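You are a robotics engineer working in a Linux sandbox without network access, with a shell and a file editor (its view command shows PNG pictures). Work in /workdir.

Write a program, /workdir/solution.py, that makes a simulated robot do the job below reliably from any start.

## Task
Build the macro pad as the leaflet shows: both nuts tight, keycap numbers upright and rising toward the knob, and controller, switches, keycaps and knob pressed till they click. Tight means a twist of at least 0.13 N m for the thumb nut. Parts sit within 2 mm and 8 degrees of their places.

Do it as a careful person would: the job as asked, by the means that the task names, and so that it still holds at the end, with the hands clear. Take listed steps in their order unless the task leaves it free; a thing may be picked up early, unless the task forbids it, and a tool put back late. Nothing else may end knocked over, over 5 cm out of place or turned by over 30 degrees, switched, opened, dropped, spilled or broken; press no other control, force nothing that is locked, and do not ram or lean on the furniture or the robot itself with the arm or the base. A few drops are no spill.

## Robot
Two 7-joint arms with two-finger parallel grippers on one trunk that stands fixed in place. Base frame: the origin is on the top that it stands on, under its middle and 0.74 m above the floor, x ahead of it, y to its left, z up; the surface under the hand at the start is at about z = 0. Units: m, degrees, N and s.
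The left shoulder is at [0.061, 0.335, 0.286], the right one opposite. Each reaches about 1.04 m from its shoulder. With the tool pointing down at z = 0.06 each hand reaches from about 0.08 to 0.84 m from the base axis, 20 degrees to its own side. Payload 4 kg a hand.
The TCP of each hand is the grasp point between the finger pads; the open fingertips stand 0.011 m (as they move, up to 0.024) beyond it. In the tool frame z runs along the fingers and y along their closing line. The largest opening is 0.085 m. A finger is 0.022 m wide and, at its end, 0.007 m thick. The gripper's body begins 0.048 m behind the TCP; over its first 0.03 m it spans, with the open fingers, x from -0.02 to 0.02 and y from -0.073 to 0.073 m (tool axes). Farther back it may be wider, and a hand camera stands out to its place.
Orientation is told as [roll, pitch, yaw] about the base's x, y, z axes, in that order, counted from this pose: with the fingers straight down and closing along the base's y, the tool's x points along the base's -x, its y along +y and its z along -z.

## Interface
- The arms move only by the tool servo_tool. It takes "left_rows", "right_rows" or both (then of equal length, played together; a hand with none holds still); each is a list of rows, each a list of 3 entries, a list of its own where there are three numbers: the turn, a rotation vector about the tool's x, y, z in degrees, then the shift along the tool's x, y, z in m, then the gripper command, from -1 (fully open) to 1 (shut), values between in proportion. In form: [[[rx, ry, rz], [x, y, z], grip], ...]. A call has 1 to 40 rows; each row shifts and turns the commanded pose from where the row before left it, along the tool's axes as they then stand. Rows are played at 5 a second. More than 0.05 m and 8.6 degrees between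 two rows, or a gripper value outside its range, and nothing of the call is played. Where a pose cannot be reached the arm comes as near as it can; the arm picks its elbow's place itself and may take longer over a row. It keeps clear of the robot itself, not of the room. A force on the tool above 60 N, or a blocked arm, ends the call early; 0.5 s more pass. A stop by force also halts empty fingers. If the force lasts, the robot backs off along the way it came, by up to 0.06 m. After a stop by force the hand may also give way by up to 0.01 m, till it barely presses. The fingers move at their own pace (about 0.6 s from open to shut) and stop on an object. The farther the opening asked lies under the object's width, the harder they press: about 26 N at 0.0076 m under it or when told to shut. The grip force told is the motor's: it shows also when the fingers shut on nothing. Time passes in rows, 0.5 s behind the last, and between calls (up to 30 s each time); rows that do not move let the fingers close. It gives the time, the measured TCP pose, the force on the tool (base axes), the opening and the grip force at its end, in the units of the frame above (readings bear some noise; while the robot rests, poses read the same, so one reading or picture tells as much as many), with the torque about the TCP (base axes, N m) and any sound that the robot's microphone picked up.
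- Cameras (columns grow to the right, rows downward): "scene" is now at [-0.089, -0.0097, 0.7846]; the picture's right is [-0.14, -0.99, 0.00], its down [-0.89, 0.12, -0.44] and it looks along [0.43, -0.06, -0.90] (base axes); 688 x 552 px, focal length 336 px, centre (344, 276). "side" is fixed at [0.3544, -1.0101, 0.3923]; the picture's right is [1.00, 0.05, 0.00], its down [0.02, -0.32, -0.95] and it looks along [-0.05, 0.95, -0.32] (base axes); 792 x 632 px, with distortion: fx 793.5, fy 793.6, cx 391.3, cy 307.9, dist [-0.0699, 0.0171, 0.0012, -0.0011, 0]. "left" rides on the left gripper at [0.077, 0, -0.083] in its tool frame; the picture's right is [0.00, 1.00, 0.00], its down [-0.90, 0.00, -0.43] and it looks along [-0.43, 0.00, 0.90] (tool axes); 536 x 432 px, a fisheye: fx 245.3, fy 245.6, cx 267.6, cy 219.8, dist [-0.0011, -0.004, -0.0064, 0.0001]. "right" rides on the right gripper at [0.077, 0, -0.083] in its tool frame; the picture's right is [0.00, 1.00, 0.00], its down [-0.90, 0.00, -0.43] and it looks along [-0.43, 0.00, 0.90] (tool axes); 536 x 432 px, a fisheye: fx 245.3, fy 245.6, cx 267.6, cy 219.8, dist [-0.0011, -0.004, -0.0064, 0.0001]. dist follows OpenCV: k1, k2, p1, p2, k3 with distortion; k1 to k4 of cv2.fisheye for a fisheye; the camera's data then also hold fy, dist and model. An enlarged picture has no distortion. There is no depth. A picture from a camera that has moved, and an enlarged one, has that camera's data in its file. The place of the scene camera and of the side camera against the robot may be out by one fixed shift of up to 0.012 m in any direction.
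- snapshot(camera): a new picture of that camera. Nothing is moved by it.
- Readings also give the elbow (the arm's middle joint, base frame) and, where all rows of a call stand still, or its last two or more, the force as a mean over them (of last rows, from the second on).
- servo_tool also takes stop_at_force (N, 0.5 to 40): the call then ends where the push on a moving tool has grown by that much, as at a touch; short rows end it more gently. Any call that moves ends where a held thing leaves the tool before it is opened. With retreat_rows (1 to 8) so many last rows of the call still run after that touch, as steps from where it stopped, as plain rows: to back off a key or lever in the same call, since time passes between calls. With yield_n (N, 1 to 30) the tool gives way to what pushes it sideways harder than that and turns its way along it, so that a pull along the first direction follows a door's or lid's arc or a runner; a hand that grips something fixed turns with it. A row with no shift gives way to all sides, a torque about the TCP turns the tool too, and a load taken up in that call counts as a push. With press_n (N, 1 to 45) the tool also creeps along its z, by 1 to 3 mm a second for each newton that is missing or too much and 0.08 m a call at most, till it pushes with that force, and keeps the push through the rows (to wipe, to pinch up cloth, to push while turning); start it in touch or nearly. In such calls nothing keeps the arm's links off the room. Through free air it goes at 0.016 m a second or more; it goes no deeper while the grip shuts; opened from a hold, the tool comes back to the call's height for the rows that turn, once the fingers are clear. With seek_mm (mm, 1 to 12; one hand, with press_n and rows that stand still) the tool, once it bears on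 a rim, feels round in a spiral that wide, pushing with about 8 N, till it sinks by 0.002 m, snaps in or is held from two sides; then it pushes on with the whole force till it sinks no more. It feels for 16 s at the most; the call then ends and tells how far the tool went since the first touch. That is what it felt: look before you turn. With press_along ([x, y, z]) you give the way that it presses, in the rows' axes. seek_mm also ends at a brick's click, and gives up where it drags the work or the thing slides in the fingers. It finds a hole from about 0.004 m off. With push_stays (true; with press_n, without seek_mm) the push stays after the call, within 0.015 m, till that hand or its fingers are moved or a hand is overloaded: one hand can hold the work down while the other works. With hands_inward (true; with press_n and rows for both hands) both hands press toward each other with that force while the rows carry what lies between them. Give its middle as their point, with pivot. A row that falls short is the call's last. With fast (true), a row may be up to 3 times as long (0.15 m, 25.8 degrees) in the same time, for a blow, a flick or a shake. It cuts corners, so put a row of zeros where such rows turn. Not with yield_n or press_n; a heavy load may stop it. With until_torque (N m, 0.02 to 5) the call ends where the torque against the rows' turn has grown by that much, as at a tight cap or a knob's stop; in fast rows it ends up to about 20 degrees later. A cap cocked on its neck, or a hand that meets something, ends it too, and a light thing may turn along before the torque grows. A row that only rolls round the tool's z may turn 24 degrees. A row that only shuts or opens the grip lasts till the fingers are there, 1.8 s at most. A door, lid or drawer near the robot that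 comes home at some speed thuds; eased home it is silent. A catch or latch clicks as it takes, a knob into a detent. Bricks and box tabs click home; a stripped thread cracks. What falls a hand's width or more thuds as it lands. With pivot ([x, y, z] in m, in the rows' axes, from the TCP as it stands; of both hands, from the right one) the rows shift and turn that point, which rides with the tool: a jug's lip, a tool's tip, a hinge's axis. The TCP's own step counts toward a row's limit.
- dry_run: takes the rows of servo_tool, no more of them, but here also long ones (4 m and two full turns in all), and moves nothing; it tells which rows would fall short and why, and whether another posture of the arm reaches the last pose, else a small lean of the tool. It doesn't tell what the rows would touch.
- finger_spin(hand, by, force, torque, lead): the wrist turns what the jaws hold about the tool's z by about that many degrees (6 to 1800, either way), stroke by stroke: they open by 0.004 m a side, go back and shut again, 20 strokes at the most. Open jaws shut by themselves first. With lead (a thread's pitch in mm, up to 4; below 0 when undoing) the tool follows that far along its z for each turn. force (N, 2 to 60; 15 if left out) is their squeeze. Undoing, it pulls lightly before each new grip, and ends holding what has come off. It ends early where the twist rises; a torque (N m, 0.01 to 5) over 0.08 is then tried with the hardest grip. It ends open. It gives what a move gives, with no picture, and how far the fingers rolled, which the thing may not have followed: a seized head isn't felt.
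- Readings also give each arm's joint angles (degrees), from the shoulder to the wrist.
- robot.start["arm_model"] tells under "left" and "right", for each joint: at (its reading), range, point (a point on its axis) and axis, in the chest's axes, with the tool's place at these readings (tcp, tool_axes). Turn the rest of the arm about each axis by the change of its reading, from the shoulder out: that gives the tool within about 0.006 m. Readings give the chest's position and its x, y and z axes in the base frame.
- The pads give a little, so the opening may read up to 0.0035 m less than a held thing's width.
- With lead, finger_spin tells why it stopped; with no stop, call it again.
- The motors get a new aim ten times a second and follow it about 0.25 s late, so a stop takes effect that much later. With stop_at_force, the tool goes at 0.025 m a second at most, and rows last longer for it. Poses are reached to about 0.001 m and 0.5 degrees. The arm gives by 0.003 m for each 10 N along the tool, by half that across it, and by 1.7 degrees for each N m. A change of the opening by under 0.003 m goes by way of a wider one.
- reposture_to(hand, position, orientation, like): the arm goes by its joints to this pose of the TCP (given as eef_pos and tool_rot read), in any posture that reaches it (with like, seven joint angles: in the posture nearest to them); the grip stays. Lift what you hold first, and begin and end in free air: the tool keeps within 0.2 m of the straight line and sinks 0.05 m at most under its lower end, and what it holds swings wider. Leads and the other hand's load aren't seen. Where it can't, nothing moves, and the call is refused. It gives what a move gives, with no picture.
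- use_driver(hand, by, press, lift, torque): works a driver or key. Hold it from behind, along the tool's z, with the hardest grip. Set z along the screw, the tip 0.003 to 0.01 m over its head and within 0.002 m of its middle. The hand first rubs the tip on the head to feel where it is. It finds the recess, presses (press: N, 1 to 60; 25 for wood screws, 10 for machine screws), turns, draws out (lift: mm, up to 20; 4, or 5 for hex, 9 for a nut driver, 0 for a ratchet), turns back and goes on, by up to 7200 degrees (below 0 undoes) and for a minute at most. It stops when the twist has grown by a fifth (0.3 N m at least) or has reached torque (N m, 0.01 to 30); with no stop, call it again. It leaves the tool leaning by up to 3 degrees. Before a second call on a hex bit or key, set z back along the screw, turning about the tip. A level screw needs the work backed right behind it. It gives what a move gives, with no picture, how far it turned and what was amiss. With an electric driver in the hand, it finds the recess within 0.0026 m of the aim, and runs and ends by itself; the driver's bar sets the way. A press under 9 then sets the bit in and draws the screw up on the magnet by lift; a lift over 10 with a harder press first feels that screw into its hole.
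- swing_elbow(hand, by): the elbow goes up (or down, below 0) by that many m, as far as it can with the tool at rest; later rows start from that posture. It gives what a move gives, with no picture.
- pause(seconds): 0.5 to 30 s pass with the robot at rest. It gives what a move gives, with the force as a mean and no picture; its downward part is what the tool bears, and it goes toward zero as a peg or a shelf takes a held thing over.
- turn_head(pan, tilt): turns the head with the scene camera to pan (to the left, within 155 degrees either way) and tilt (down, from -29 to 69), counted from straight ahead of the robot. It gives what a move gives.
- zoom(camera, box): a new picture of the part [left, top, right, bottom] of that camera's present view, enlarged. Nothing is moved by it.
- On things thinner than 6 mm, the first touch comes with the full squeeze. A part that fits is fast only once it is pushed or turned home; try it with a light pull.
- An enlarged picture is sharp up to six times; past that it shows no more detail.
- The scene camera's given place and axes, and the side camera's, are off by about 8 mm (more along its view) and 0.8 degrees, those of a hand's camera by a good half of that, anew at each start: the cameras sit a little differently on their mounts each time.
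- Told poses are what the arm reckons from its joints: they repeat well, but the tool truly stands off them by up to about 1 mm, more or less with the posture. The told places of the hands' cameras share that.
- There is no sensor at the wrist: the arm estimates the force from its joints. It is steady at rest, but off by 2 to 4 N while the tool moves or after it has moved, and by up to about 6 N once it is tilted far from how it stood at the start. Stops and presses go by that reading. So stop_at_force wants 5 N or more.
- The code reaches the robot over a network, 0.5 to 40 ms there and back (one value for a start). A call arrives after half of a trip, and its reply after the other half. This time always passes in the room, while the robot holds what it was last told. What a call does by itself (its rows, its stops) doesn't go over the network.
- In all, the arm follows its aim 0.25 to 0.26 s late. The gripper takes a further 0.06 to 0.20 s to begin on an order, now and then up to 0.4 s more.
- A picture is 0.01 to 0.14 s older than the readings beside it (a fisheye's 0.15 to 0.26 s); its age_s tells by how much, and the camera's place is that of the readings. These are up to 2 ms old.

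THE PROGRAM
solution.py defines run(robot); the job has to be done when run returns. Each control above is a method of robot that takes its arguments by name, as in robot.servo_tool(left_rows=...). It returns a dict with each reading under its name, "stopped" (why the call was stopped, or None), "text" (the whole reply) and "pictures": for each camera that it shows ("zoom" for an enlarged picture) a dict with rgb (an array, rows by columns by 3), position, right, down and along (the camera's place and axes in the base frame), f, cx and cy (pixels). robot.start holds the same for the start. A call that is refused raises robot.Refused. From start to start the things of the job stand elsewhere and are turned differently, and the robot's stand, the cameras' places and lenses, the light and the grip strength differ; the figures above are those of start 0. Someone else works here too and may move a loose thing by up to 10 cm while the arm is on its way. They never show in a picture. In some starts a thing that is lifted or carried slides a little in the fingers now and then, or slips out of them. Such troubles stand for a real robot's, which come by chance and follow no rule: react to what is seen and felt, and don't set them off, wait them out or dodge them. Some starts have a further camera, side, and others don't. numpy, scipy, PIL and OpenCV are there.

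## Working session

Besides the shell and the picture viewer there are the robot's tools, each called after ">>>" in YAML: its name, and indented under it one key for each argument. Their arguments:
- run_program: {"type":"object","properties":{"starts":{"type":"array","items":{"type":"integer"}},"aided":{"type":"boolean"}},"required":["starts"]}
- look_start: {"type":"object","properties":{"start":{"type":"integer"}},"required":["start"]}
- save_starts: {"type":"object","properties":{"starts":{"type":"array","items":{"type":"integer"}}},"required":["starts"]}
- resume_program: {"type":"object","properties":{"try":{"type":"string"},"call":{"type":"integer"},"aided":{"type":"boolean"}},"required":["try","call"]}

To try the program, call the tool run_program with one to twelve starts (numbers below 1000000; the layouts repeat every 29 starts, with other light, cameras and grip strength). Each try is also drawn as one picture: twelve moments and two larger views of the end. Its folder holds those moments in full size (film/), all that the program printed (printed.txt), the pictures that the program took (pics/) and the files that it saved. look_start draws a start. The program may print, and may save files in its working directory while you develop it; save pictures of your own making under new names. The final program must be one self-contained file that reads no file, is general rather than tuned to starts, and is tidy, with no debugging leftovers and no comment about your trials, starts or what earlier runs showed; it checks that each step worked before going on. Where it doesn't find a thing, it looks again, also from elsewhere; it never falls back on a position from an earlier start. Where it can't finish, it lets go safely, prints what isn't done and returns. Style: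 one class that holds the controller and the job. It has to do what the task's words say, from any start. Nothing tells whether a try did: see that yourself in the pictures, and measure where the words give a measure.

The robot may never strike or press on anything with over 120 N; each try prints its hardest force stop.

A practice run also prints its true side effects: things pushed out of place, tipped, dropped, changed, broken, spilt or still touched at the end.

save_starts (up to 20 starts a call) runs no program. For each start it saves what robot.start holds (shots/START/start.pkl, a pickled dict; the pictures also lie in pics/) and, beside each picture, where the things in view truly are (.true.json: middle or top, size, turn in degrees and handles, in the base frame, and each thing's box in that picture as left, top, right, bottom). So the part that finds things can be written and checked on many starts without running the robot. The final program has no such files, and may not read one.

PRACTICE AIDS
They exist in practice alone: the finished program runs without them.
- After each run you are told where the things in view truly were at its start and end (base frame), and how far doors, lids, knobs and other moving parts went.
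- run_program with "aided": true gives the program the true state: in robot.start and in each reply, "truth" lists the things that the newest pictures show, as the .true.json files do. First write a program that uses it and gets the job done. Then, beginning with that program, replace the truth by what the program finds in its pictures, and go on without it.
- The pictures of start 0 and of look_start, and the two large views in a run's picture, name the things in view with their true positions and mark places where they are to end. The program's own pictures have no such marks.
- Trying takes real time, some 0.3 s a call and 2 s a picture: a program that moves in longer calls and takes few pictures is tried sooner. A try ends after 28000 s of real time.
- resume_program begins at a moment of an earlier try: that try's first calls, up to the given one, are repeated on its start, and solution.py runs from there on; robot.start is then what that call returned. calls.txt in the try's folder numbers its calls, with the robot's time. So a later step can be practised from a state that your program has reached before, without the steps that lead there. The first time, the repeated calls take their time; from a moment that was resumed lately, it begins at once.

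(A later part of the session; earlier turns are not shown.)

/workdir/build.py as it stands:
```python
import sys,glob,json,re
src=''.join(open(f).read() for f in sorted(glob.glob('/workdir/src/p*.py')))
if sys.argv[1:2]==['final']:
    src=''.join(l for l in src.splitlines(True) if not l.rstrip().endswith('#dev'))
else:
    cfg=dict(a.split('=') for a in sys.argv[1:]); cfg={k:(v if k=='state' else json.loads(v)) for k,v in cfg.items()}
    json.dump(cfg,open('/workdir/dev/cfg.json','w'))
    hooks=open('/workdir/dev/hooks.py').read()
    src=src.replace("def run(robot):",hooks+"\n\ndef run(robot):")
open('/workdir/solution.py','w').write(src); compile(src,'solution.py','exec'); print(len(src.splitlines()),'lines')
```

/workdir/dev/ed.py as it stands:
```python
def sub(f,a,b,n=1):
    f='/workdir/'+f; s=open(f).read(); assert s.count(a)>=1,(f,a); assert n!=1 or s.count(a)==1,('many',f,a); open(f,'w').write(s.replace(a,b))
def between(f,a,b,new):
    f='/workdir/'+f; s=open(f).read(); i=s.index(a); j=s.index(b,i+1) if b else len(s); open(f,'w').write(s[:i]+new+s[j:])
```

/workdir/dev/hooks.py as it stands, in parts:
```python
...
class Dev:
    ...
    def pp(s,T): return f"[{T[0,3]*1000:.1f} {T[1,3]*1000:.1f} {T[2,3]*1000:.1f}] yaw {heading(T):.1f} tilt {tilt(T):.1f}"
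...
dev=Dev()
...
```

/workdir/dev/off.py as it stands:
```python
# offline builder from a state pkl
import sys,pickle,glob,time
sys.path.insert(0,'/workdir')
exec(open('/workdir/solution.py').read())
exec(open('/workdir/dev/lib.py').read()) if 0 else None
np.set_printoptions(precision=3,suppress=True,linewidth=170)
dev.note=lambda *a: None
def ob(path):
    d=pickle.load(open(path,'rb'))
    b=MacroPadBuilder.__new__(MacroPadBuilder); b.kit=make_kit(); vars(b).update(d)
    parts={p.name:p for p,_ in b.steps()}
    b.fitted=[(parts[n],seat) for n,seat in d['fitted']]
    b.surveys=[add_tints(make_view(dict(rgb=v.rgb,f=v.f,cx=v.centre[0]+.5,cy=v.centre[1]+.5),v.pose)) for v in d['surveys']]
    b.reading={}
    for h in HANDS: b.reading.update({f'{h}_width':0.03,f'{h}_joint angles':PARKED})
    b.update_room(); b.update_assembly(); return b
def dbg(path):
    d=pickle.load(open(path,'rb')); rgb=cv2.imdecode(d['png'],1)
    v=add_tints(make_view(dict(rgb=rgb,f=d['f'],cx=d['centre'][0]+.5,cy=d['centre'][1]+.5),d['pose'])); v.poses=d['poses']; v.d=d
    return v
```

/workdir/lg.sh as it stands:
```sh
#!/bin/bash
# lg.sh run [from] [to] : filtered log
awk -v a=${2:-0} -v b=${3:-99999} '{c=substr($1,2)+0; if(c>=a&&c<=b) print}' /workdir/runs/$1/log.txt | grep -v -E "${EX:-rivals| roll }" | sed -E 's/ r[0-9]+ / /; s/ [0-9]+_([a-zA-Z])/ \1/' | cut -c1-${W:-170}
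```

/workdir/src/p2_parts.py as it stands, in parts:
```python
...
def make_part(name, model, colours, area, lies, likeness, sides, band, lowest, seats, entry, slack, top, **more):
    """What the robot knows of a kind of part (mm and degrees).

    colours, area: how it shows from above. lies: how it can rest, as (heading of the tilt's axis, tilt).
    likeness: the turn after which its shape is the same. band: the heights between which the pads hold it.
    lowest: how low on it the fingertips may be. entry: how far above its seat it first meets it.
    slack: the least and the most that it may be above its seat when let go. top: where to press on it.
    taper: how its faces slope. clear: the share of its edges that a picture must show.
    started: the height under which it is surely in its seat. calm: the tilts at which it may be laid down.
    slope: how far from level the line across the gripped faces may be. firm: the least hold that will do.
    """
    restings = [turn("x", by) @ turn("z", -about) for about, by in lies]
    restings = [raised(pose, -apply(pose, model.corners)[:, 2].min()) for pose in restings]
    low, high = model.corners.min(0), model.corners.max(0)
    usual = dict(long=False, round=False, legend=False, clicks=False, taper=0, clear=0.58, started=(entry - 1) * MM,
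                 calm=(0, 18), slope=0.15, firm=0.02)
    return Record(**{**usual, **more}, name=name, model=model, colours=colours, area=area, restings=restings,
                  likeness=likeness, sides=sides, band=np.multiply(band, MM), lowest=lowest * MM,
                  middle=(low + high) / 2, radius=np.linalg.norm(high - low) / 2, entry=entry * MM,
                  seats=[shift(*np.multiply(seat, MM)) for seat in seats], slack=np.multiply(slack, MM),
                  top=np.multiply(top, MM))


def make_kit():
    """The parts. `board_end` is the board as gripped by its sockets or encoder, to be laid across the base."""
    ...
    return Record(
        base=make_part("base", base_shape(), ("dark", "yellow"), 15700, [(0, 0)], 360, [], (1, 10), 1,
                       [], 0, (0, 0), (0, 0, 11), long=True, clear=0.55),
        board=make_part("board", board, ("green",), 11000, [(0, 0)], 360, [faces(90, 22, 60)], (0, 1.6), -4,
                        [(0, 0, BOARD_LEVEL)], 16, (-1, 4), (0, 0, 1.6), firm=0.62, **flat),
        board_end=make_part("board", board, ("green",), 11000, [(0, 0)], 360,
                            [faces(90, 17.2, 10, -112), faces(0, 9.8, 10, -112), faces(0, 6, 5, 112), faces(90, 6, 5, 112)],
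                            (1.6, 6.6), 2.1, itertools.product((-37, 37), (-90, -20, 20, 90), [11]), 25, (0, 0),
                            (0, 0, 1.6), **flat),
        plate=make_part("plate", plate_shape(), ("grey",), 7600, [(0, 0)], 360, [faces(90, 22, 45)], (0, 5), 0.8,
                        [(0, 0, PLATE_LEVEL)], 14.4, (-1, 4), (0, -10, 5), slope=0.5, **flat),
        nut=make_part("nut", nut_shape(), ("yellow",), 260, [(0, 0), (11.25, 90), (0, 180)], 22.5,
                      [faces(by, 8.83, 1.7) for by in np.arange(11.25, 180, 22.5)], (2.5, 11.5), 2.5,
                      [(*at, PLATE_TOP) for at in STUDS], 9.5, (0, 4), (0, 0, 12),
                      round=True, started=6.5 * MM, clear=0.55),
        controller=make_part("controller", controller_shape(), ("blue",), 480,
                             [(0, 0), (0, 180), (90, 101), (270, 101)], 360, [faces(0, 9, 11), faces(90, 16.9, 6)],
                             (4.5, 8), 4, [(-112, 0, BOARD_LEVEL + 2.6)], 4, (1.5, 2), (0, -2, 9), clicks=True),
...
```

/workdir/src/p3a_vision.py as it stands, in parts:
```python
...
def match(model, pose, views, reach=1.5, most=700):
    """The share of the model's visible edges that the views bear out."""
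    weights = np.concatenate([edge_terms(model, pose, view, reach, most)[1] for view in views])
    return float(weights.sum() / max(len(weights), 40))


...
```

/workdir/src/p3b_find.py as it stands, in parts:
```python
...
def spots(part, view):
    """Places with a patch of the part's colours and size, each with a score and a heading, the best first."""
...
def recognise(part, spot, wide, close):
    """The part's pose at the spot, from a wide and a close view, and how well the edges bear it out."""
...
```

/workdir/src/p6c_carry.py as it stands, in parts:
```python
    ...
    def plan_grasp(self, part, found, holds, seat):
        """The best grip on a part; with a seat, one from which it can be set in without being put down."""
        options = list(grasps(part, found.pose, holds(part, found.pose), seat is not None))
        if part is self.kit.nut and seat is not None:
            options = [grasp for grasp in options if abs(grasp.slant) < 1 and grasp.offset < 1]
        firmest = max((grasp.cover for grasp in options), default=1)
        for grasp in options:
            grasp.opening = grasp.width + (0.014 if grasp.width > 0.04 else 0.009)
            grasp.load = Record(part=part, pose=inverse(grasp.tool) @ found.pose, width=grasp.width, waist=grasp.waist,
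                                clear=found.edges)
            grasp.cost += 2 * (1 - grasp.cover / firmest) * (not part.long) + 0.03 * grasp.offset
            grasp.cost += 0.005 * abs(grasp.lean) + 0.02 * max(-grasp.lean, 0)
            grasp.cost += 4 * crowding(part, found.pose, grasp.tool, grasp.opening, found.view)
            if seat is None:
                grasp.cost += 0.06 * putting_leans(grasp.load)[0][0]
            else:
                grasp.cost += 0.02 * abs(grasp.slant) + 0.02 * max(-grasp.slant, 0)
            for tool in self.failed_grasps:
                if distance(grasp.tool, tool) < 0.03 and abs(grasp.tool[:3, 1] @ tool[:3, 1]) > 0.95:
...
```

```bash
cd /workdir && cat > /tmp/e.py <<'E'
exec(open('dev/ed.py').read())
sub('src/p6c_carry.py',"firmest = max((grasp.cover for grasp in options), default=1)","firmest = max([0.4] + [grasp.cover for grasp in options])")
sub('src/p6c_carry.py',"2 * (1 - grasp.cover / firmest) * (not part.long) + 0.03","2 * (1 - grasp.cover / firmest) + 0.03")
sub('src/p2_parts.py',"firm=0.02)","firm=0.08)")
sub('src/p2_parts.py',"                            (0, 0, 1.6), **flat),\n        plate","                            (0, 0, 1.6), firm=0.2, **flat),\n        plate")
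E
python3 /tmp/e.py && python3 build.py && cat > /tmp/t.py <<'E'
exec(open('/workdir/dev/off.py').read())
import os
kit=make_kit()
for f in sorted(glob.glob('runs/028_start8/dbg/*_board.pkl'))[:4]+sorted(glob.glob('runs/028_start16/dbg/*_board.pkl'))+sorted(glob.glob('runs/028_start5/dbg/*_board.pkl'))+sorted(glob.glob('runs/028_start10/dbg/*_plate.pkl')):
    v=dbg(f); t=time.time()
    sp=spots(kit.board if 'board' in f else kit.plate,v)
    part=kit.board if 'board' in f else kit.plate
    r=recognise(part,sp[0],v,v)
    print(f, 'old',dev.pp(v.poses[0]),round(match(part.model,v.poses[0],[v]),2),'new',dev.pp(r.pose),round(r.edges,2),round(time.time()-t,1))
E
python3 /tmp/t.py
```

```text
1874 lines
runs/028_start8/dbg/023_board.pkl old [398.9 168.3 10.8] yaw -90.1 tilt 0.8 0.82 new [398.9 168.1 10.3] yaw -90.1 tilt 1.2 0.82 2.3
runs/028_start8/dbg/035_board.pkl old [398.8 177.7 17.9] yaw -90.6 tilt 8.1 0.53 new [398.8 169.1 16.0] yaw -90.6 tilt 1.9 0.8 2.2
runs/028_start8/dbg/044_board.pkl old [398.9 176.2 12.9] yaw -90.6 tilt 5.4 0.59 new [398.6 169.1 15.5] yaw -90.7 tilt 10.6 0.8 2.4
runs/028_start8/dbg/053_board.pkl old [398.7 179.2 17.6] yaw -90.7 tilt 8.0 0.53 new [398.4 169.2 16.1] yaw -90.7 tilt 11.7 0.79 2.4
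runs/028_start16/dbg/025_board.pkl old [381.6 343.2 10.8] yaw -92.0 tilt 3.1 0.83 new [381.6 343.1 10.9] yaw -92.0 tilt 3.1 0.83 2.2
runs/028_start16/dbg/041_board.pkl old [354.8 342.5 7.4] yaw -88.7 tilt 18.9 0.8 new [354.8 342.4 7.5] yaw -88.7 tilt 19.3 0.8 2.2
runs/028_start5/dbg/024_board.pkl old [462.6 266.8 2.2] yaw 0.3 tilt 5.2 0.76 new [462.5 266.8 2.3] yaw 0.3 tilt 5.3 0.81 2.3
runs/028_start5/dbg/048_board.pkl old [320.9 -30.0 12.0] yaw -2.1 tilt 2.9 0.83 new [320.9 -30.0 12.0] yaw -2.0 tilt 2.9 0.83 2.3
runs/028_start10/dbg/066_plate.pkl old [409.9 -327.2 12.5] yaw -93.1 tilt 0.1 0.98 new [409.9 -327.2 12.5] yaw -93.1 tilt 0.1 0.98 1.5
runs/028_start10/dbg/091_plate.pkl old [280.3 -48.4 0.5] yaw -30.0 tilt 1.1 0.97 new [280.3 -48.4 0.5] yaw -30.0 tilt 1.1 0.97 1.5
```

>>> run_program:
  starts: [4,7,9,11,14,15,17,18,8,10,12,13]

```text
start 4: the program ran to its end; ended at 109 s after 100 calls; force stops 0; side effects: none; picture: runs/029_start4/film.png
truly, at the start (base frame, m): macro pad base middle [0.311, 0.078, 0.017], turned -84.0 degrees; circuit board middle [0.423, 0.23, 0.023], turned -95.0 degrees; switch plate middle [0.403, -0.015, 0.014], turned -90.0 degrees; thumb nut middle [0.431, -0.327, 0.006], turned -47.0 degrees; thumb nut middle [0.357, -0.214, 0.006], turned -105.0 degrees; blue controller middle [0.13, 0.469, 0.006], turned -57.0 degrees; key switch middle [0.293, 0.514, 0.008], turned 117.0 degrees; key switch middle [0.325, 0.476, 0.008], turned 28.0 degrees; key switch middle [0.325, 0.246, 0.008], turned 78.0 degrees; key switch middle [0.182, 0.062, 0.008], turned -13.0 degrees; key switch middle [0.157, 0.235, 0.008], turned -52.0 degrees; key switch middle [0.223, 0.35, 0.008], turned -40.0 degrees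; red keycap middle [0.196, -0.064, 0.006], turned -104.0 degrees; orange keycap middle [0.411, -0.168, 0.006], turned 138.0 degrees; yellow keycap middle [0.222, -0.156, 0.006], turned -68.0 degrees; green keycap middle [0.24, 0.191, 0.006], turned -109.0 degrees
truly, at the end (base frame, m): macro pad base middle [0.311, 0.078, 0.017], turned -84.0 degrees; circuit board middle [0.311, 0.078, 0.029], turned -84.0 degrees; switch plate middle [0.259, 0.065, 0.008], turned -85.0 degrees; thumb nut middle [0.431, -0.327, 0.006], turned -47.0 degrees; thumb nut middle [0.357, -0.214, 0.006], turned -105.0 degrees; blue controller middle [0.13, 0.469, 0.006], turned -57.0 degrees; key switch middle [0.293, 0.514, 0.008], turned 117.0 degrees; key switch middle [0.325, 0.476, 0.008], turned 28.0 degrees; key switch middle [0.325, 0.246, 0.008], turned 78.0 degrees; key switch middle [0.182, 0.062, 0.008], turned -13.0 degrees; key switch middle [0.157, 0.235, 0.008], turned -52.0 degrees; key switch middle [0.223, 0.35, 0.008], turned -40.0 degrees; red keycap middle [0.196, -0.064, 0.006], turned -104.0 degrees; orange keycap middle [0.411, -0.168, 0.006], turned 138.0 degrees; yellow keycap middle [0.222, -0.156, 0.006], turned -68.0 degrees; green keycap middle [0.24, 0.191, 0.006], turned -109.0 degrees
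Cannot go on: the plate lies where the fingers cannot get at it.
Not fitted: plate, nut, nut, controller, switch, switch, switch, switch, switch, switch, keycap F1, keycap F2, keycap F3, keycap F4, keycap F5, keycap F6, knob.

start 7: the program ran to its end; ended at 1428 s after 1095 calls; force stops 0; side effects: none; picture: runs/029_start7/film.png
truly, at the start (base frame, m): macro pad base middle [0.188, -0.049, 0.017], turned 70.0 degrees; circuit board middle [0.429, 0.028, 0.023], turned -99.0 degrees; switch plate middle [0.404, -0.23, 0.014], turned -86.0 degrees; thumb nut middle [0.465, -0.129, 0.006], turned 177.0 degrees; thumb nut middle [0.335, -0.238, 0.006], turned -110.0 degrees; blue controller middle [0.458, 0.195, 0.006], turned -7.0 degrees; key switch middle [0.325, 0.172, 0.02], turned 103.0 degrees; key switch middle [0.383, 0.195, 0.008], turned -28.0 degrees; key switch middle [0.254, 0.289, 0.008], turned -121.0 degrees; key switch middle [0.323, 0.027, 0.008], turned 66.0 degrees; key switch middle [0.494, 0.23, 0.008], turned -8.0 degrees; key switch middle [0.124, 0.112, 0.008], turned 44.0 degrees; red keycap middle [0.222, -0.349, 0.006], turned -86.0 degrees; orange keycap middle [0.288, -0.5, 0.006], turned 137.0 degrees; yellow keycap middle [0.35, -0.418, 0.006], turned -53.0 degrees; green keycap middle [0.298, -0.063, 0.006], turned -84.0 degrees
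truly, at the end (base frame, m): macro pad base middle [0.186, -0.046, 0.017], turned 69.0 degrees; circuit board middle [0.186, -0.047, 0.029], turned 69.0 degrees; switch plate middle [0.186, -0.047, 0.022], turned 69.0 degrees; thumb nut middle [0.208, 0.027, 0.03], turned 76.0 degrees; thumb nut middle [0.155, -0.116, 0.03], turned 169.0 degrees; blue controller middle [0.146, -0.152, 0.026], turned 69.0 degrees; key switch middle [0.205, -0.003, 0.026], turned 69.0 degrees; key switch middle [0.178, -0.074, 0.026], turned 70.0 degrees; key switch middle [0.175, -0.093, 0.026], turned 69.0 degrees; key switch middle [0.18, -0.055, 0.026], turned 70.0 degrees; key switch middle [0.193, -0.019, 0.026], turned -110.0 degrees; key switch middle [0.184, -0.036, 0.026], turned 69.0 degrees; red keycap middle [0.175, -0.093, 0.037], turned 69.0 degrees; orange keycap middle [0.178, -0.074, 0.037], turned 69.0 degrees; yellow keycap middle [0.18, -0.055, 0.037], turned 69.0 degrees; green keycap middle [0.184, -0.036, 0.037], turned 69.0 degrees
The macro pad is built.

start 9: the program ran to its end; ended at 1549 s after 1247 calls; force stops 0; side effects: none; picture: runs/029_start9/film.png
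truly, at the start (base frame, m): macro pad base middle [0.292, 0.124, 0.017], turned -94.0 degrees; circuit board middle [0.372, 0.279, 0.023], turned -90.0 degrees; switch plate middle [0.408, 0.013, 0.014], turned -102.0 degrees; thumb nut middle [0.192, 0.146, 0.006], turned -162.0 degrees; thumb nut middle [0.154, -0.26, 0.006], turned -2.0 degrees; blue controller middle [0.464, 0.247, 0.006], turned -2.0 degrees; key switch middle [0.469, 0.12, 0.008], turned -14.0 degrees; key switch middle [0.284, 0.566, 0.008], turned -77.0 degrees; key switch middle [0.221, 0.215, 0.008], turned 71.0 degrees; key switch middle [0.118, 0.21, 0.008], turned -23.0 degrees; key switch middle [0.191, 0.043, 0.008], turned -120.0 degrees; red keycap middle [0.245, -0.068, 0.006], turned -81.0 degrees; orange keycap middle [0.247, -0.299, 0.006], turned -151.0 degrees; yellow keycap middle [0.281, -0.191, 0.006], turned -102.0 degrees; green keycap middle [0.308, -0.245, 0.006], turned -175.0 degrees; blue keycap middle [0.351, -0.105, 0.006], turned -75.0 degrees
truly, at the end (base frame, m): macro pad base middle [0.283, 0.119, 0.017], turned -91.0 degrees; circuit board middle [0.283, 0.119, 0.029], turned -91.0 degrees; switch plate middle [0.283, 0.118, 0.022], turned -91.0 degrees; thumb nut middle [0.287, 0.043, 0.03], turned 78.0 degrees; thumb nut middle [0.289, 0.195, 0.03], turned -29.0 degrees; blue controller middle [0.285, 0.231, 0.026], turned -91.0 degrees; key switch middle [0.289, 0.109, 0.026], turned -91.0 degrees; key switch middle [0.281, 0.071, 0.026], turned 89.0 degrees; key switch middle [0.278, 0.166, 0.026], turned -92.0 degrees; key switch middle [0.287, 0.128, 0.026], turned 88.0 degrees; key switch middle [0.282, 0.147, 0.026], turned -1.0 degrees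; key switch middle [0.286, 0.09, 0.026], turned -91.0 degrees; red keycap middle [0.278, 0.166, 0.037], turned -91.0 degrees; orange keycap middle [0.282, 0.147, 0.037], turned -89.0 degrees; yellow keycap middle [0.287, 0.128, 0.037], turned -91.0 degrees; green keycap middle [0.289, 0.109, 0.037], turned -90.0 degrees
The macro pad is built.

start 11: the program ran to its end; ended at 98 s after 77 calls; force stops 0; side effects: none; picture: runs/029_start11/film.png
truly, at the start (base frame, m): macro pad base middle [0.29, -0.007, 0.017], turned -89.0 degrees; circuit board middle [0.418, 0.175, 0.023], turned -93.0 degrees; switch plate middle [0.422, -0.163, 0.014], turned -91.0 degrees; thumb nut middle [0.148, -0.049, 0.006], turned 69.0 degrees; thumb nut middle [0.356, -0.322, 0.006], turned 21.0 degrees; blue controller middle [0.194, 0.406, 0.006], turned -128.0 degrees; key switch middle [0.37, 0.017, 0.008], turned -81.0 degrees; key switch middle [0.579, 0.34, 0.008], turned -56.0 degrees; key switch middle [0.222, 0.027, 0.008], turned 74.0 degrees; key switch middle [0.361, 0.391, 0.008], turned -175.0 degrees; key switch middle [0.064, 0.064, 0.008], turned 3.0 degrees; key switch middle [0.122, 0.226, 0.008], turned -170.0 degrees; red keycap middle [0.208, -0.216, 0.006], turned -53.0 degrees; orange keycap middle [0.263, -0.325, 0.006], turned 135.0 degrees; yellow keycap middle [0.222, -0.29, 0.006], turned -66.0 degrees; green keycap middle [0.535, -0.371, 0.006], turned 49.0 degrees
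truly, at the end (base frame, m): macro pad base middle [0.29, -0.007, 0.017], turned -89.0 degrees; circuit board middle [0.29, -0.007, 0.029], turned -89.0 degrees; switch plate middle [0.422, -0.163, 0.014], turned -91.0 degrees; thumb nut middle [0.148, -0.049, 0.006], turned 69.0 degrees; thumb nut middle [0.356, -0.322, 0.006], turned 21.0 degrees; blue controller middle [0.194, 0.406, 0.006], turned -128.0 degrees; key switch middle [0.37, 0.017, 0.008], turned -81.0 degrees; key switch middle [0.579, 0.34, 0.008], turned -56.0 degrees; key switch middle [0.222, 0.027, 0.008], turned 74.0 degrees; key switch middle [0.361, 0.391, 0.008], turned -175.0 degrees; key switch middle [0.064, 0.064, 0.008], turned 3.0 degrees; key switch middle [0.122, 0.226, 0.008], turned -170.0 degrees; red keycap middle [0.208, -0.216, 0.006], turned -53.0 degrees; orange keycap middle [0.263, -0.325, 0.006], turned 135.0 degrees; yellow keycap middle [0.222, -0.29, 0.006], turned -66.0 degrees; green keycap middle [0.535, -0.371, 0.006], turned 49.0 degrees
Cannot go on: the plate lies where the fingers cannot get at it.
Not fitted: plate, nut, nut, controller, switch, switch, switch, switch, switch, switch, keycap F1, keycap F2, keycap F3, keycap F4, keycap F5, keycap F6, knob.

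start 14: the program ran to its end; ended at 1474 s after 1149 calls; force stops 0; side effects: none; picture: runs/029_start14/film.png
truly, at the start (base frame, m): macro pad base middle [0.264, 0.093, 0.017], turned -94.0 degrees; circuit board middle [0.353, 0.215, 0.023], turned -90.0 degrees; switch plate middle [0.38, -0.087, 0.014], turned -103.0 degrees; thumb nut middle [0.366, -0.288, 0.006], turned 59.0 degrees; thumb nut middle [0.02, -0.149, 0.006], turned -129.0 degrees; blue controller middle [0.384, 0.464, 0.006], turned -172.0 degrees; key switch middle [0.197, 0.07, 0.008], turned -158.0 degrees; key switch middle [0.456, 0.332, 0.008], turned 46.0 degrees; key switch middle [0.244, 0.347, 0.017], turned 116.0 degrees; key switch middle [0.386, 0.027, 0.008], turned 131.0 degrees; key switch middle [0.181, 0.384, 0.008], turned 153.0 degrees; key switch middle [0.287, -0.082, 0.008], turned 70.0 degrees; red keycap middle [0.185, -0.232, 0.006], turned -96.0 degrees; orange keycap middle [0.159, -0.297, 0.006], turned -53.0 degrees; yellow keycap middle [0.187, -0.151, 0.006], turned -64.0 degrees; green keycap middle [0.229, -0.108, 0.006], turned 124.0 degrees
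truly, at the end (base frame, m): macro pad base middle [0.265, 0.091, 0.017], turned -96.0 degrees; circuit board middle [0.264, 0.091, 0.029], turned -96.0 degrees; switch plate middle [0.265, 0.092, 0.022], turned -96.0 degrees; thumb nut middle [0.278, 0.166, 0.03], turned 134.0 degrees; thumb nut middle [0.261, 0.015, 0.03], turned -119.0 degrees; blue controller middle [0.277, 0.202, 0.026], turned -96.0 degrees; key switch middle [0.264, 0.14, 0.026], turned 85.0 degrees; key switch middle [0.258, 0.045, 0.026], turned 84.0 degrees; key switch middle [0.27, 0.082, 0.026], turned 84.0 degrees; key switch middle [0.266, 0.12, 0.026], turned 84.0 degrees; key switch middle [0.269, 0.101, 0.026], turned 84.0 degrees; key switch middle [0.265, 0.063, 0.026], turned -97.0 degrees; red keycap middle [0.264, 0.14, 0.037], turned -94.0 degrees; orange keycap middle [0.266, 0.12, 0.037], turned -96.0 degrees; yellow keycap middle [0.269, 0.101, 0.037], turned -96.0 degrees; green keycap middle [0.27, 0.082, 0.037], turned -96.0 degrees
The macro pad is built.

start 15: the program ran to its end; ended at 1505 s after 1330 calls; force stops 0; side effects: none; picture: runs/029_start15/film.png
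truly, at the start (base frame, m): macro pad base middle [0.204, 0.033, 0.017], turned 9.0 degrees; circuit board middle [0.428, 0.261, 0.023], turned -81.0 degrees; switch plate middle [0.403, -0.043, 0.014], turned -95.0 degrees; thumb nut middle [0.459, 0.121, 0.006], turned -169.0 degrees; thumb nut middle [0.209, -0.058, 0.006], turned 14.0 degrees; blue controller middle [0.276, 0.195, 0.006], turned -3.0 degrees; key switch middle [0.292, 0.138, 0.008], turned 159.0 degrees; key switch middle [0.364, 0.113, 0.008], turned -88.0 degrees; key switch middle [0.188, 0.136, 0.008], turned 152.0 degrees; key switch middle [0.326, 0.511, 0.008], turned -168.0 degrees; key switch middle [0.421, 0.519, 0.008], turned 20.0 degrees; key switch middle [0.325, 0.221, 0.008], turned 124.0 degrees; red keycap middle [0.196, -0.16, 0.006], turned -116.0 degrees; orange keycap middle [0.147, -0.24, 0.006], turned 39.0 degrees; yellow keycap middle [0.261, -0.185, 0.006], turned -69.0 degrees; green keycap middle [0.516, -0.111, 0.006], turned -79.0 degrees
truly, at the end (base frame, m): macro pad base middle [0.201, 0.035, 0.017], turned 8.0 degrees; circuit board middle [0.202, 0.035, 0.029], turned 9.0 degrees; switch plate middle [0.201, 0.035, 0.022], turned 9.0 degrees; thumb nut middle [0.276, 0.051, 0.03], turned 147.0 degrees; thumb nut middle [0.125, 0.029, 0.03], turned -31.0 degrees; blue controller middle [0.091, 0.018, 0.026], turned 9.0 degrees; key switch middle [0.192, 0.037, 0.026], turned 9.0 degrees; key switch middle [0.229, 0.042, 0.026], turned 10.0 degrees; key switch middle [0.21, 0.042, 0.026], turned 8.0 degrees; key switch middle [0.155, 0.022, 0.026], turned 8.0 degrees; key switch middle [0.249, 0.04, 0.026], turned 9.0 degrees; key switch middle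 [0.174, 0.029, 0.026], turned 8.0 degrees; red keycap middle [0.155, 0.022, 0.037], turned 8.0 degrees; orange keycap middle [0.174, 0.029, 0.037], turned 11.0 degrees; yellow keycap middle [0.192, 0.037, 0.037], turned 9.0 degrees; green keycap middle [0.21, 0.042, 0.037], turned 9.0 degrees
The macro pad is built.

start 17: the program ran to its end; ended at 2010 s after 1501 calls; force stops 0; side effects: none; picture: runs/029_start17/film.png
truly, at the start (base frame, m): macro pad base middle [0.253, 0.078, 0.017], turned -93.0 degrees; circuit board middle [0.353, 0.215, 0.023], turned -90.0 degrees; switch plate middle [0.358, -0.08, 0.014], turned -78.0 degrees; thumb nut middle [0.334, -0.256, 0.006], turned -46.0 degrees; thumb nut middle [0.408, -0.247, 0.006], turned -46.0 degrees; blue controller middle [0.185, 0.435, 0.006], turned 63.0 degrees; key switch middle [0.077, 0.264, 0.008], turned -102.0 degrees; key switch middle [0.188, 0.222, 0.008], turned -133.0 degrees; key switch middle [0.424, 0.187, 0.008], turned 59.0 degrees; key switch middle [0.133, 0.104, 0.008], turned 28.0 degrees; key switch middle [0.167, 0.338, 0.008], turned 61.0 degrees; key switch middle [0.482, 0.281, 0.008], turned 104.0 degrees; red keycap middle [0.23, -0.109, 0.006], turned -88.0 degrees; orange keycap middle [0.202, -0.241, 0.006], turned -153.0 degrees; yellow keycap middle [0.331, -0.198, 0.006], turned -109.0 degrees; green keycap middle [0.175, -0.058, 0.006], turned 75.0 degrees
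truly, at the end (base frame, m): macro pad base middle [0.253, 0.078, 0.017], turned -97.0 degrees; circuit board middle [0.254, 0.078, 0.029], turned -97.0 degrees; switch plate middle [0.253, 0.077, 0.022], turned -97.0 degrees; thumb nut middle [0.249, 0.002, 0.03], turned -118.0 degrees; thumb nut middle [0.267, 0.152, 0.03], turned -47.0 degrees; blue controller middle [0.267, 0.189, 0.026], turned -97.0 degrees; key switch middle [0.255, 0.106, 0.026], turned -97.0 degrees; key switch middle [0.258, 0.086, 0.026], turned 83.0 degrees; key switch middle [0.253, 0.048, 0.026], turned 83.0 degrees; key switch middle [0.258, 0.067, 0.026], turned -96.0 degrees; key switch middle [0.246, 0.03, 0.026], turned -96.0 degrees; key switch middle [0.253, 0.125, 0.026], turned 83.0 degrees; red keycap middle [0.253, 0.125, 0.037], turned -96.0 degrees; orange keycap middle [0.255, 0.106, 0.037], turned -96.0 degrees; yellow keycap middle [0.258, 0.086, 0.037], turned -97.0 degrees; green keycap middle [0.258, 0.067, 0.037], turned -97.0 degrees
Cannot go on: the knob would not go into its place.
Not fitted: knob.

start 18: the program ran to its end; ended at 506 s after 480 calls; force stops 0; side effects: none; picture: runs/029_start18/film.png
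truly, at the start (base frame, m): macro pad base middle [0.146, 0.086, 0.017], turned 70.0 degrees; circuit board middle [0.384, 0.177, 0.023], turned -95.0 degrees; switch plate middle [0.327, -0.067, 0.014], turned -69.0 degrees; thumb nut middle [0.419, -0.23, 0.006], turned 89.0 degrees; thumb nut middle [0.629, -0.235, 0.006], turned -179.0 degrees; blue controller middle [0.344, 0.447, 0.006], turned 101.0 degrees; key switch middle [0.35, 0.328, 0.008], turned 53.0 degrees; key switch middle [0.134, 0.262, 0.008], turned -57.0 degrees; key switch middle [0.455, 0.172, 0.008], turned -110.0 degrees; key switch middle [0.481, 0.299, 0.008], turned -74.0 degrees; key switch middle [0.406, 0.409, 0.008], turned 64.0 degrees; key switch middle [0.214, 0.388, 0.008], turned 103.0 degrees; red keycap middle [0.434, -0.112, 0.006], turned -55.0 degrees; orange keycap middle [0.224, -0.102, 0.006], turned -59.0 degrees; yellow keycap middle [0.217, -0.318, 0.006], turned -59.0 degrees; green keycap middle [0.208, -0.225, 0.006], turned -172.0 degrees
truly, at the end (base frame, m): macro pad base middle [0.367, 0.045, 0.023], turned 144.0 degrees; circuit board middle [0.365, 0.043, 0.035], turned 144.0 degrees; switch plate middle [0.366, 0.044, 0.028], turned 144.0 degrees; thumb nut middle [0.423, -0.007, 0.038], turned -144.0 degrees; thumb nut middle [0.629, -0.235, 0.006], turned -179.0 degrees; blue controller middle [0.344, 0.447, 0.006], turned 101.0 degrees; key switch middle [0.35, 0.328, 0.008], turned 53.0 degrees; key switch middle [0.134, 0.262, 0.008], turned -57.0 degrees; key switch middle [0.455, 0.172, 0.008], turned -110.0 degrees; key switch middle [0.481, 0.299, 0.008], turned -74.0 degrees; key switch middle [0.406, 0.409, 0.008], turned 64.0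 degrees; key switch middle [0.214, 0.388, 0.008], turned 103.0 degrees; red keycap middle [0.434, -0.112, 0.006], turned -55.0 degrees; orange keycap middle [0.224, -0.102, 0.006], turned -59.0 degrees; yellow keycap middle [0.217, -0.318, 0.006], turned -59.0 degrees; green keycap middle [0.208, -0.225, 0.006], turned -172.0 degrees
Cannot go on: the nut would not go into its place.
Not fitted: nut, nut, controller, switch, switch, switch, switch, switch, switch, keycap F1, keycap F2, keycap F3, keycap F4, keycap F5, keycap F6, knob.

start 8: the program ran to its end; ended at 1593 s after 1236 calls; force stops 0; side effects: none; picture: runs/029_start8/film.png
truly, at the start (base frame, m): macro pad base middle [0.22, 0.137, 0.017], turned 7.0 degrees; circuit board middle [0.399, 0.169, 0.023], turned -90.0 degrees; switch plate middle [0.4, -0.106, 0.014], turned -79.0 degrees; thumb nut middle [0.399, -0.324, 0.006], turned 90.0 degrees; thumb nut middle [0.144, -0.326, 0.006], turned 99.0 degrees; blue controller middle [0.459, 0.329, 0.006], turned -44.0 degrees; key switch middle [0.489, 0.237, 0.008], turned 102.0 degrees; key switch middle [0.352, 0.368, 0.008], turned -170.0 degrees; key switch middle [0.215, 0.221, 0.008], turned 81.0 degrees; key switch middle [0.335, -0.014, 0.008], turned 120.0 degrees; key switch middle [0.283, 0.311, 0.02], turned -49.0 degrees; key switch middle [0.262, 0.368, 0.008], turned 102.0 degrees; red keycap middle [0.258, -0.176, 0.006], turned -53.0 degrees; orange keycap middle [0.372, -0.401, 0.006], turned 24.0 degrees; yellow keycap middle [0.36, -0.326, 0.006], turned -96.0 degrees; green keycap middle [0.189, -0.031, 0.006], turned 5.0 degrees
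truly, at the end (base frame, m): macro pad base middle [0.219, 0.134, 0.017], turned 5.0 degrees; circuit board middle [0.219, 0.135, 0.029], turned 5.0 degrees; switch plate middle [0.219, 0.135, 0.022], turned 5.0 degrees; thumb nut middle [0.143, 0.133, 0.03], turned 97.0 degrees; thumb nut middle [0.294, 0.145, 0.03], turned 48.0 degrees; blue controller middle [0.107, 0.125, 0.026], turned 5.0 degrees; key switch middle [0.172, 0.125, 0.026], turned -176.0 degrees; key switch middle [0.191, 0.13, 0.026], turned -175.0 degrees; key switch middle [0.248, 0.14, 0.026], turned 5.0 degrees; key switch middle [0.21, 0.137, 0.026], turned 5.0 degrees; key switch middle [0.267, 0.137, 0.026], turned -175.0 degrees; key switch middle [0.228, 0.142, 0.026], turned 5.0 degrees; red keycap middle [0.172, 0.125, 0.037], turned 5.0 degrees; orange keycap middle [0.191, 0.13, 0.037], turned 5.0 degrees; yellow keycap middle [0.21, 0.137, 0.037], turned 5.0 degrees; green keycap middle [0.228, 0.142, 0.037], turned 3.0 degrees
The macro pad is built.

start 10: the program ran to its end; ended at 1374 s after 958 calls; force stops 0; side effects: none; picture: runs/029_start10/film.png
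truly, at the start (base frame, m): macro pad base middle [0.178, -0.138, 0.017], turned -27.0 degrees; circuit board middle [0.403, -0.035, 0.023], turned -90.0 degrees; switch plate middle [0.411, -0.327, 0.014], turned -93.0 degrees; thumb nut middle [0.234, -0.347, 0.006], turned 94.0 degrees; thumb nut middle [0.268, -0.396, 0.006], turned -168.0 degrees; blue controller middle [0.533, 0.149, 0.006], turned -151.0 degrees; key switch middle [0.46, -0.091, 0.008], turned -175.0 degrees; key switch middle [0.15, 0.038, 0.008], turned -132.0 degrees; key switch middle [0.211, 0.143, 0.008], turned 169.0 degrees; key switch middle [0.127, -0.01, 0.008], turned -180.0 degrees; key switch middle [0.492, 0.054, 0.008], turned -75.0 degrees; key switch middle [0.272, -0.277, 0.008], turned -42.0 degrees; red keycap middle [0.207, -0.476, 0.006], turned -117.0 degrees; orange keycap middle [0.421, -0.207, 0.006], turned -159.0 degrees; yellow keycap middle [0.253, -0.507, 0.006], turned -114.0 degrees; green keycap middle [0.416, -0.46, 0.006], turned 4.0 degrees
truly, at the end (base frame, m): macro pad base middle [0.182, -0.132, 0.017], turned -27.0 degrees; circuit board middle [0.182, -0.132, 0.029], turned -26.0 degrees; switch plate middle [0.182, -0.133, 0.022], turned -26.0 degrees; thumb nut middle [0.253, -0.162, 0.03], turned 24.0 degrees; thumb nut middle [0.117, -0.094, 0.03], turned 117.0 degrees; blue controller middle [0.082, -0.082, 0.026], turned -26.0 degrees; key switch middle [0.175, -0.126, 0.026], turned -25.0 degrees; key switch middle [0.137, -0.117, 0.026], turned 154.0 degrees; key switch middle [0.009, 0.002, 0.007], turned -40.0 degrees; key switch middle [0.156, -0.122, 0.026], turned -26.0 degrees; key switch middle [0.193, -0.132, 0.026],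 turned -26.0 degrees; key switch middle [0.209, -0.143, 0.026], turned -26.0 degrees; red keycap middle [0.207, -0.476, 0.006], turned -117.0 degrees; orange keycap middle [0.421, -0.207, 0.006], turned -159.0 degrees; yellow keycap middle [0.253, -0.507, 0.006], turned -114.0 degrees; green keycap middle [0.416, -0.46, 0.006], turned 4.0 degrees
Cannot go on: the left arm finds no way to its parking place.
Cannot go on: the left arm finds no way to its parking place.
Not fitted: switch, keycap F1, keycap F2, keycap F3, keycap F4, keycap F5, keycap F6, knob.

start 12: the program ran to its end; ended at 1381 s after 1062 calls; force stops 0; side effects: none; picture: runs/029_start12/film.png
truly, at the start (base frame, m): macro pad base middle [0.185, 0.079, 0.017], turned -90.0 degrees; circuit board middle [0.464, 0.441, 0.011], turned -2.0 degrees; switch plate middle [0.356, 0.056, 0.014], turned -82.0 degrees; thumb nut middle [0.302, -0.203, 0.006], turned 178.0 degrees; thumb nut middle [0.23, -0.242, 0.006], turned 69.0 degrees; blue controller middle [0.267, 0.586, 0.006], turned 11.0 degrees; key switch middle [0.14, 0.272, 0.008], turned 153.0 degrees; key switch middle [0.259, 0.242, 0.008], turned -55.0 degrees; key switch middle [0.312, 0.226, 0.008], turned 160.0 degrees; key switch middle [0.062, 0.223, 0.008], turned 89.0 degrees; key switch middle [0.185, 0.301, 0.008], turned 75.0 degrees; key switch middle [0.255, 0.165, 0.008], turned 143.0 degrees; red keycap middle [0.282, 0.022, 0.006], turned -50.0 degrees; orange keycap middle [0.273, 0.155, 0.006], turned 62.0 degrees; yellow keycap middle [0.319, -0.095, 0.006], turned -106.0 degrees; green keycap middle [0.098, 0.179, 0.006], turned 163.0 degrees
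truly, at the end (base frame, m): macro pad base middle [0.186, 0.078, 0.017], turned -88.0 degrees; circuit board middle [0.186, 0.078, 0.029], turned -88.0 degrees; switch plate middle [0.186, 0.079, 0.022], turned -88.0 degrees; thumb nut middle [0.194, 0.003, 0.03], turned 173.0 degrees; thumb nut middle [0.188, 0.155, 0.03], turned 84.0 degrees; blue controller middle [0.182, 0.19, 0.026], turned -88.0 degrees; key switch middle [0.189, 0.088, 0.026], turned -87.0 degrees; key switch middle [0.19, 0.05, 0.026], turned -88.0 degrees; key switch middle [0.178, 0.126, 0.026], turned 92.0 degrees; key switch middle [0.183, 0.107, 0.026], turned -87.0 degrees; key switch middle [0.193, 0.069, 0.026], turned -88.0 degrees; key switch middle [0.186, 0.031, 0.026], turned 92.0 degrees; red keycap middle [0.178, 0.126, 0.037], turned -88.0 degrees; orange keycap middle [0.183, 0.107, 0.037], turned -88.0 degrees; yellow keycap middle [0.189, 0.088, 0.037], turned -87.0 degrees; green keycap middle [0.193, 0.069, 0.037], turned -88.0 degrees
The macro pad is built.

start 13: the program ran to its end; ended at 116 s after 85 calls; force stops 0; side effects: none; picture: runs/029_start13/film.png
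truly, at the start (base frame, m): macro pad base middle [0.246, 0.064, 0.017], turned 88.0 degrees; circuit board middle [0.421, 0.305, 0.021], turned 93.0 degrees; switch plate middle [0.388, 0.01, 0.014], turned -92.0 degrees; thumb nut middle [0.48, -0.173, 0.006], turned -11.0 degrees; thumb nut middle [0.329, -0.305, 0.006], turned -60.0 degrees; blue controller middle [0.355, 0.535, 0.006], turned -78.0 degrees; key switch middle [0.183, 0.177, 0.008], turned 119.0 degrees; key switch middle [0.484, 0.342, 0.008], turned 95.0 degrees; key switch middle [0.197, 0.274, 0.008], turned 48.0 degrees; key switch middle [0.323, 0.176, 0.008], turned -117.0 degrees; key switch middle [0.186, 0.394, 0.008], turned 56.0 degrees; key switch middle [0.518, 0.419, 0.008], turned 89.0 degrees; red keycap middle [0.425, -0.15, 0.006], turned -106.0 degrees; orange keycap middle [0.162, 0.028, 0.006], turned 54.0 degrees; yellow keycap middle [0.266, -0.216, 0.006], turned -90.0 degrees; green keycap middle [0.288, -0.308, 0.006], turned 47.0 degrees
truly, at the end (base frame, m): macro pad base middle [0.246, 0.064, 0.017], turned 88.0 degrees; circuit board middle [0.246, 0.065, 0.029], turned 88.0 degrees; switch plate middle [0.349, 0.012, 0.012], turned -45.0 degrees; thumb nut middle [0.48, -0.173, 0.006], turned -11.0 degrees; thumb nut middle [0.329, -0.305, 0.006], turned -60.0 degrees; blue controller middle [0.355, 0.535, 0.006], turned -78.0 degrees; key switch middle [0.183, 0.177, 0.008], turned 119.0 degrees; key switch middle [0.484, 0.342, 0.008], turned 95.0 degrees; key switch middle [0.197, 0.274, 0.008], turned 48.0 degrees; key switch middle [0.323, 0.176, 0.008], turned -117.0 degrees; key switch middle [0.186, 0.394, 0.008], turned 56.0 degrees; key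 switch middle [0.518, 0.419, 0.008], turned 89.0 degrees; red keycap middle [0.425, -0.15, 0.006], turned -106.0 degrees; orange keycap middle [0.162, 0.028, 0.006], turned 54.0 degrees; yellow keycap middle [0.266, -0.216, 0.006], turned -90.0 degrees; green keycap middle [0.288, -0.308, 0.006], turned 47.0 degrees
Cannot go on: the plate lies where the fingers cannot get at it.
Not fitted: plate, nut, nut, controller, switch, switch, switch, switch, switch, switch, keycap F1, keycap F2, keycap F3, keycap F4, keycap F5, keycap F6, knob.
```

```bash
cd /workdir; for s in 4 11 13; do echo "== $s"; ./lg.sh 029_start$s 50 | cut -c1-150; done
```

```text
== 4
c51 t60 set in None [-0.29 0.34 -0.25] (0.400 1.000 3.300)
c54 t61 held 0.769 [0.26 0.17 -0.31] [-0.40 0.16 0.02] 0.044
c54 t61 off [0.08 0.16 0.06] 0.318 0.165
c60 t65 pad 0.888 [-0.16 -0.08 -0.44] [310.0 78.3 -1.3] yaw -84.0 tilt 0.1
c60 t65 seated 0.821 [0.2 -0.0 0.4] yaw -0.2 tilt 0.1
c60 t65 off [0.23 -0.02 0.36] 0.103 0.164
c60 t65 ===== 1 plate
c63 t70 plate 0.970 0.514 0.608 [402.2 -15.4 10.3] yaw -90.1 tilt 0.1
c63 t70 grasp left seat (-90 0) 0 0.365 0.588 0.698 0.029 [45 37 0 95 -0 48 45]
c67 t76 close 0.978 [402.1 -14.8 10.4] yaw -90.0 tilt 0.2
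c69 t79 down None [0.17 0.18 -0.04] (-1.000 0.300 1.200)
c70 t80 shut 0.044 36.600 (-1.600 0.600 1.400)
c75 t83 held 0.888 [0.07 -0.15 -0.06] [0.10 0.02 -0.01] 0.044
c75 t83 seating 0.051 0.000 0.037 [45 25 0 121 -0 35 39] 179.861
c79 t86 held 0.891 [-0.16 -0.05 0.32] [0.04 0.07 -0.03] 0.044
c84 t89 held 0.915 [0.06 0.24 -0.32] [0.16 -0.01 -0.02] 0.044
c84 t89 pad 0.804 [0.13 0.11 0.14] [310.2 78.5 -1.2] yaw -84.0 tilt 0.0
c85 t91 STOP servo_tool stopped in row 3 (left hand): the held thing left the tool; the commanded pose is now the measured one (([0.26 0.07 0.07] [50.
c93 t98 pad 0.796 [0.05 -0.53 0.42] [310.2 77.9 -0.7] yaw -84.1 tilt 0.0
c93 t98 seated 0.625 [-0.3 -0.3 -3.4] yaw -0.4 tilt 1.8
c93 t98 off [-0.33 -0.30 -3.40] 1.768 0.390
c96 t102 plate 0.926 0.528 0.582 [259.0 64.7 5.6] yaw -84.9 tilt 14.6
== 11
c54 t72 held 0.820 [-0.10 0.10 0.28] [-0.03 -0.05 0.00] 0.044
c59 t77 set in None [-0.55 0.62 0.07] (-0.600 -0.500 4.600)
c62 t78 held 0.770 [0.28 -0.17 0.06] [-0.23 0.08 -0.01] 0.044
c62 t78 off [-0.83 0.35 0.01] 0.168 0.035
c68 t82 pad 0.898 [0.07 -0.17 -0.55] [289.9 -7.1 0.5] yaw -89.3 tilt 0.1
c68 t82 seated 0.787 [-0.5 0.2 0.3] yaw -0.1 tilt 0.1
c68 t82 off [-0.53 0.19 0.33] 0.136 0.057
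c68 t82 ===== 1 plate
c68 t82 via [33 5 -3 108 -4 63 15]
c72 t88 plate 0.962 0.635 0.713 [422.5 -162.7 12.9] yaw -90.7 tilt 0.6
c75 t92 via [7 -5 -0 64 1 101 72]
== 13
c51 t62 set in None [0.56 -0.34 0.35] (0.600 -1.200 0.300)
c54 t62 held 0.756 [-0.05 0.03 0.22] [0.21 0.00 0.02] 0.044
c54 t62 off [0.61 -0.40 0.13] 0.046 0.165
c60 t67 pad 0.882 [0.42 0.05 -0.34] [246.8 64.5 -0.5] yaw 88.1 tilt 0.1
c60 t67 seated 0.787 [0.4 -0.3 0.5] yaw 0.2 tilt 0.2
c60 t67 off [0.45 -0.27 0.50] 0.195 0.172
c60 t67 ===== 1 plate
c63 t72 plate 0.949 0.659 0.745 [387.9 10.1 11.7] yaw -91.8 tilt 0.2
c63 t72 grasp left seat (-92 0) 0 0.361 0.420 0.897 0.051 [44 34 0 101 0 45 47]
c67 t78 close 0.966 [388.1 10.6 11.7] yaw -91.8 tilt 0.1
c69 t81 down None [-0.06 0.28 -0.16] (-0.100 -1.900 2.000)
c70 t82 shut 0.044 30.900 (-0.400 -2.300 1.600)
c75 t85 held 0.886 [-0.46 0.06 -0.02] [-0.12 0.01 0.08] 0.044
c75 t85 seating 0.428 0.000 0.037 [55 22 0 126 -0 32 -142] 179.611
c76 t89 STOP reposture_to stopped (left hand): the held thing left the tool; the commanded pose is now the measured one (([0.39 0.01 0.10] [42.80 34.5
c81 t101 plate 0.949 0.607 0.668 [349.2 10.4 9.4] yaw -45.3 tilt 13.1
```

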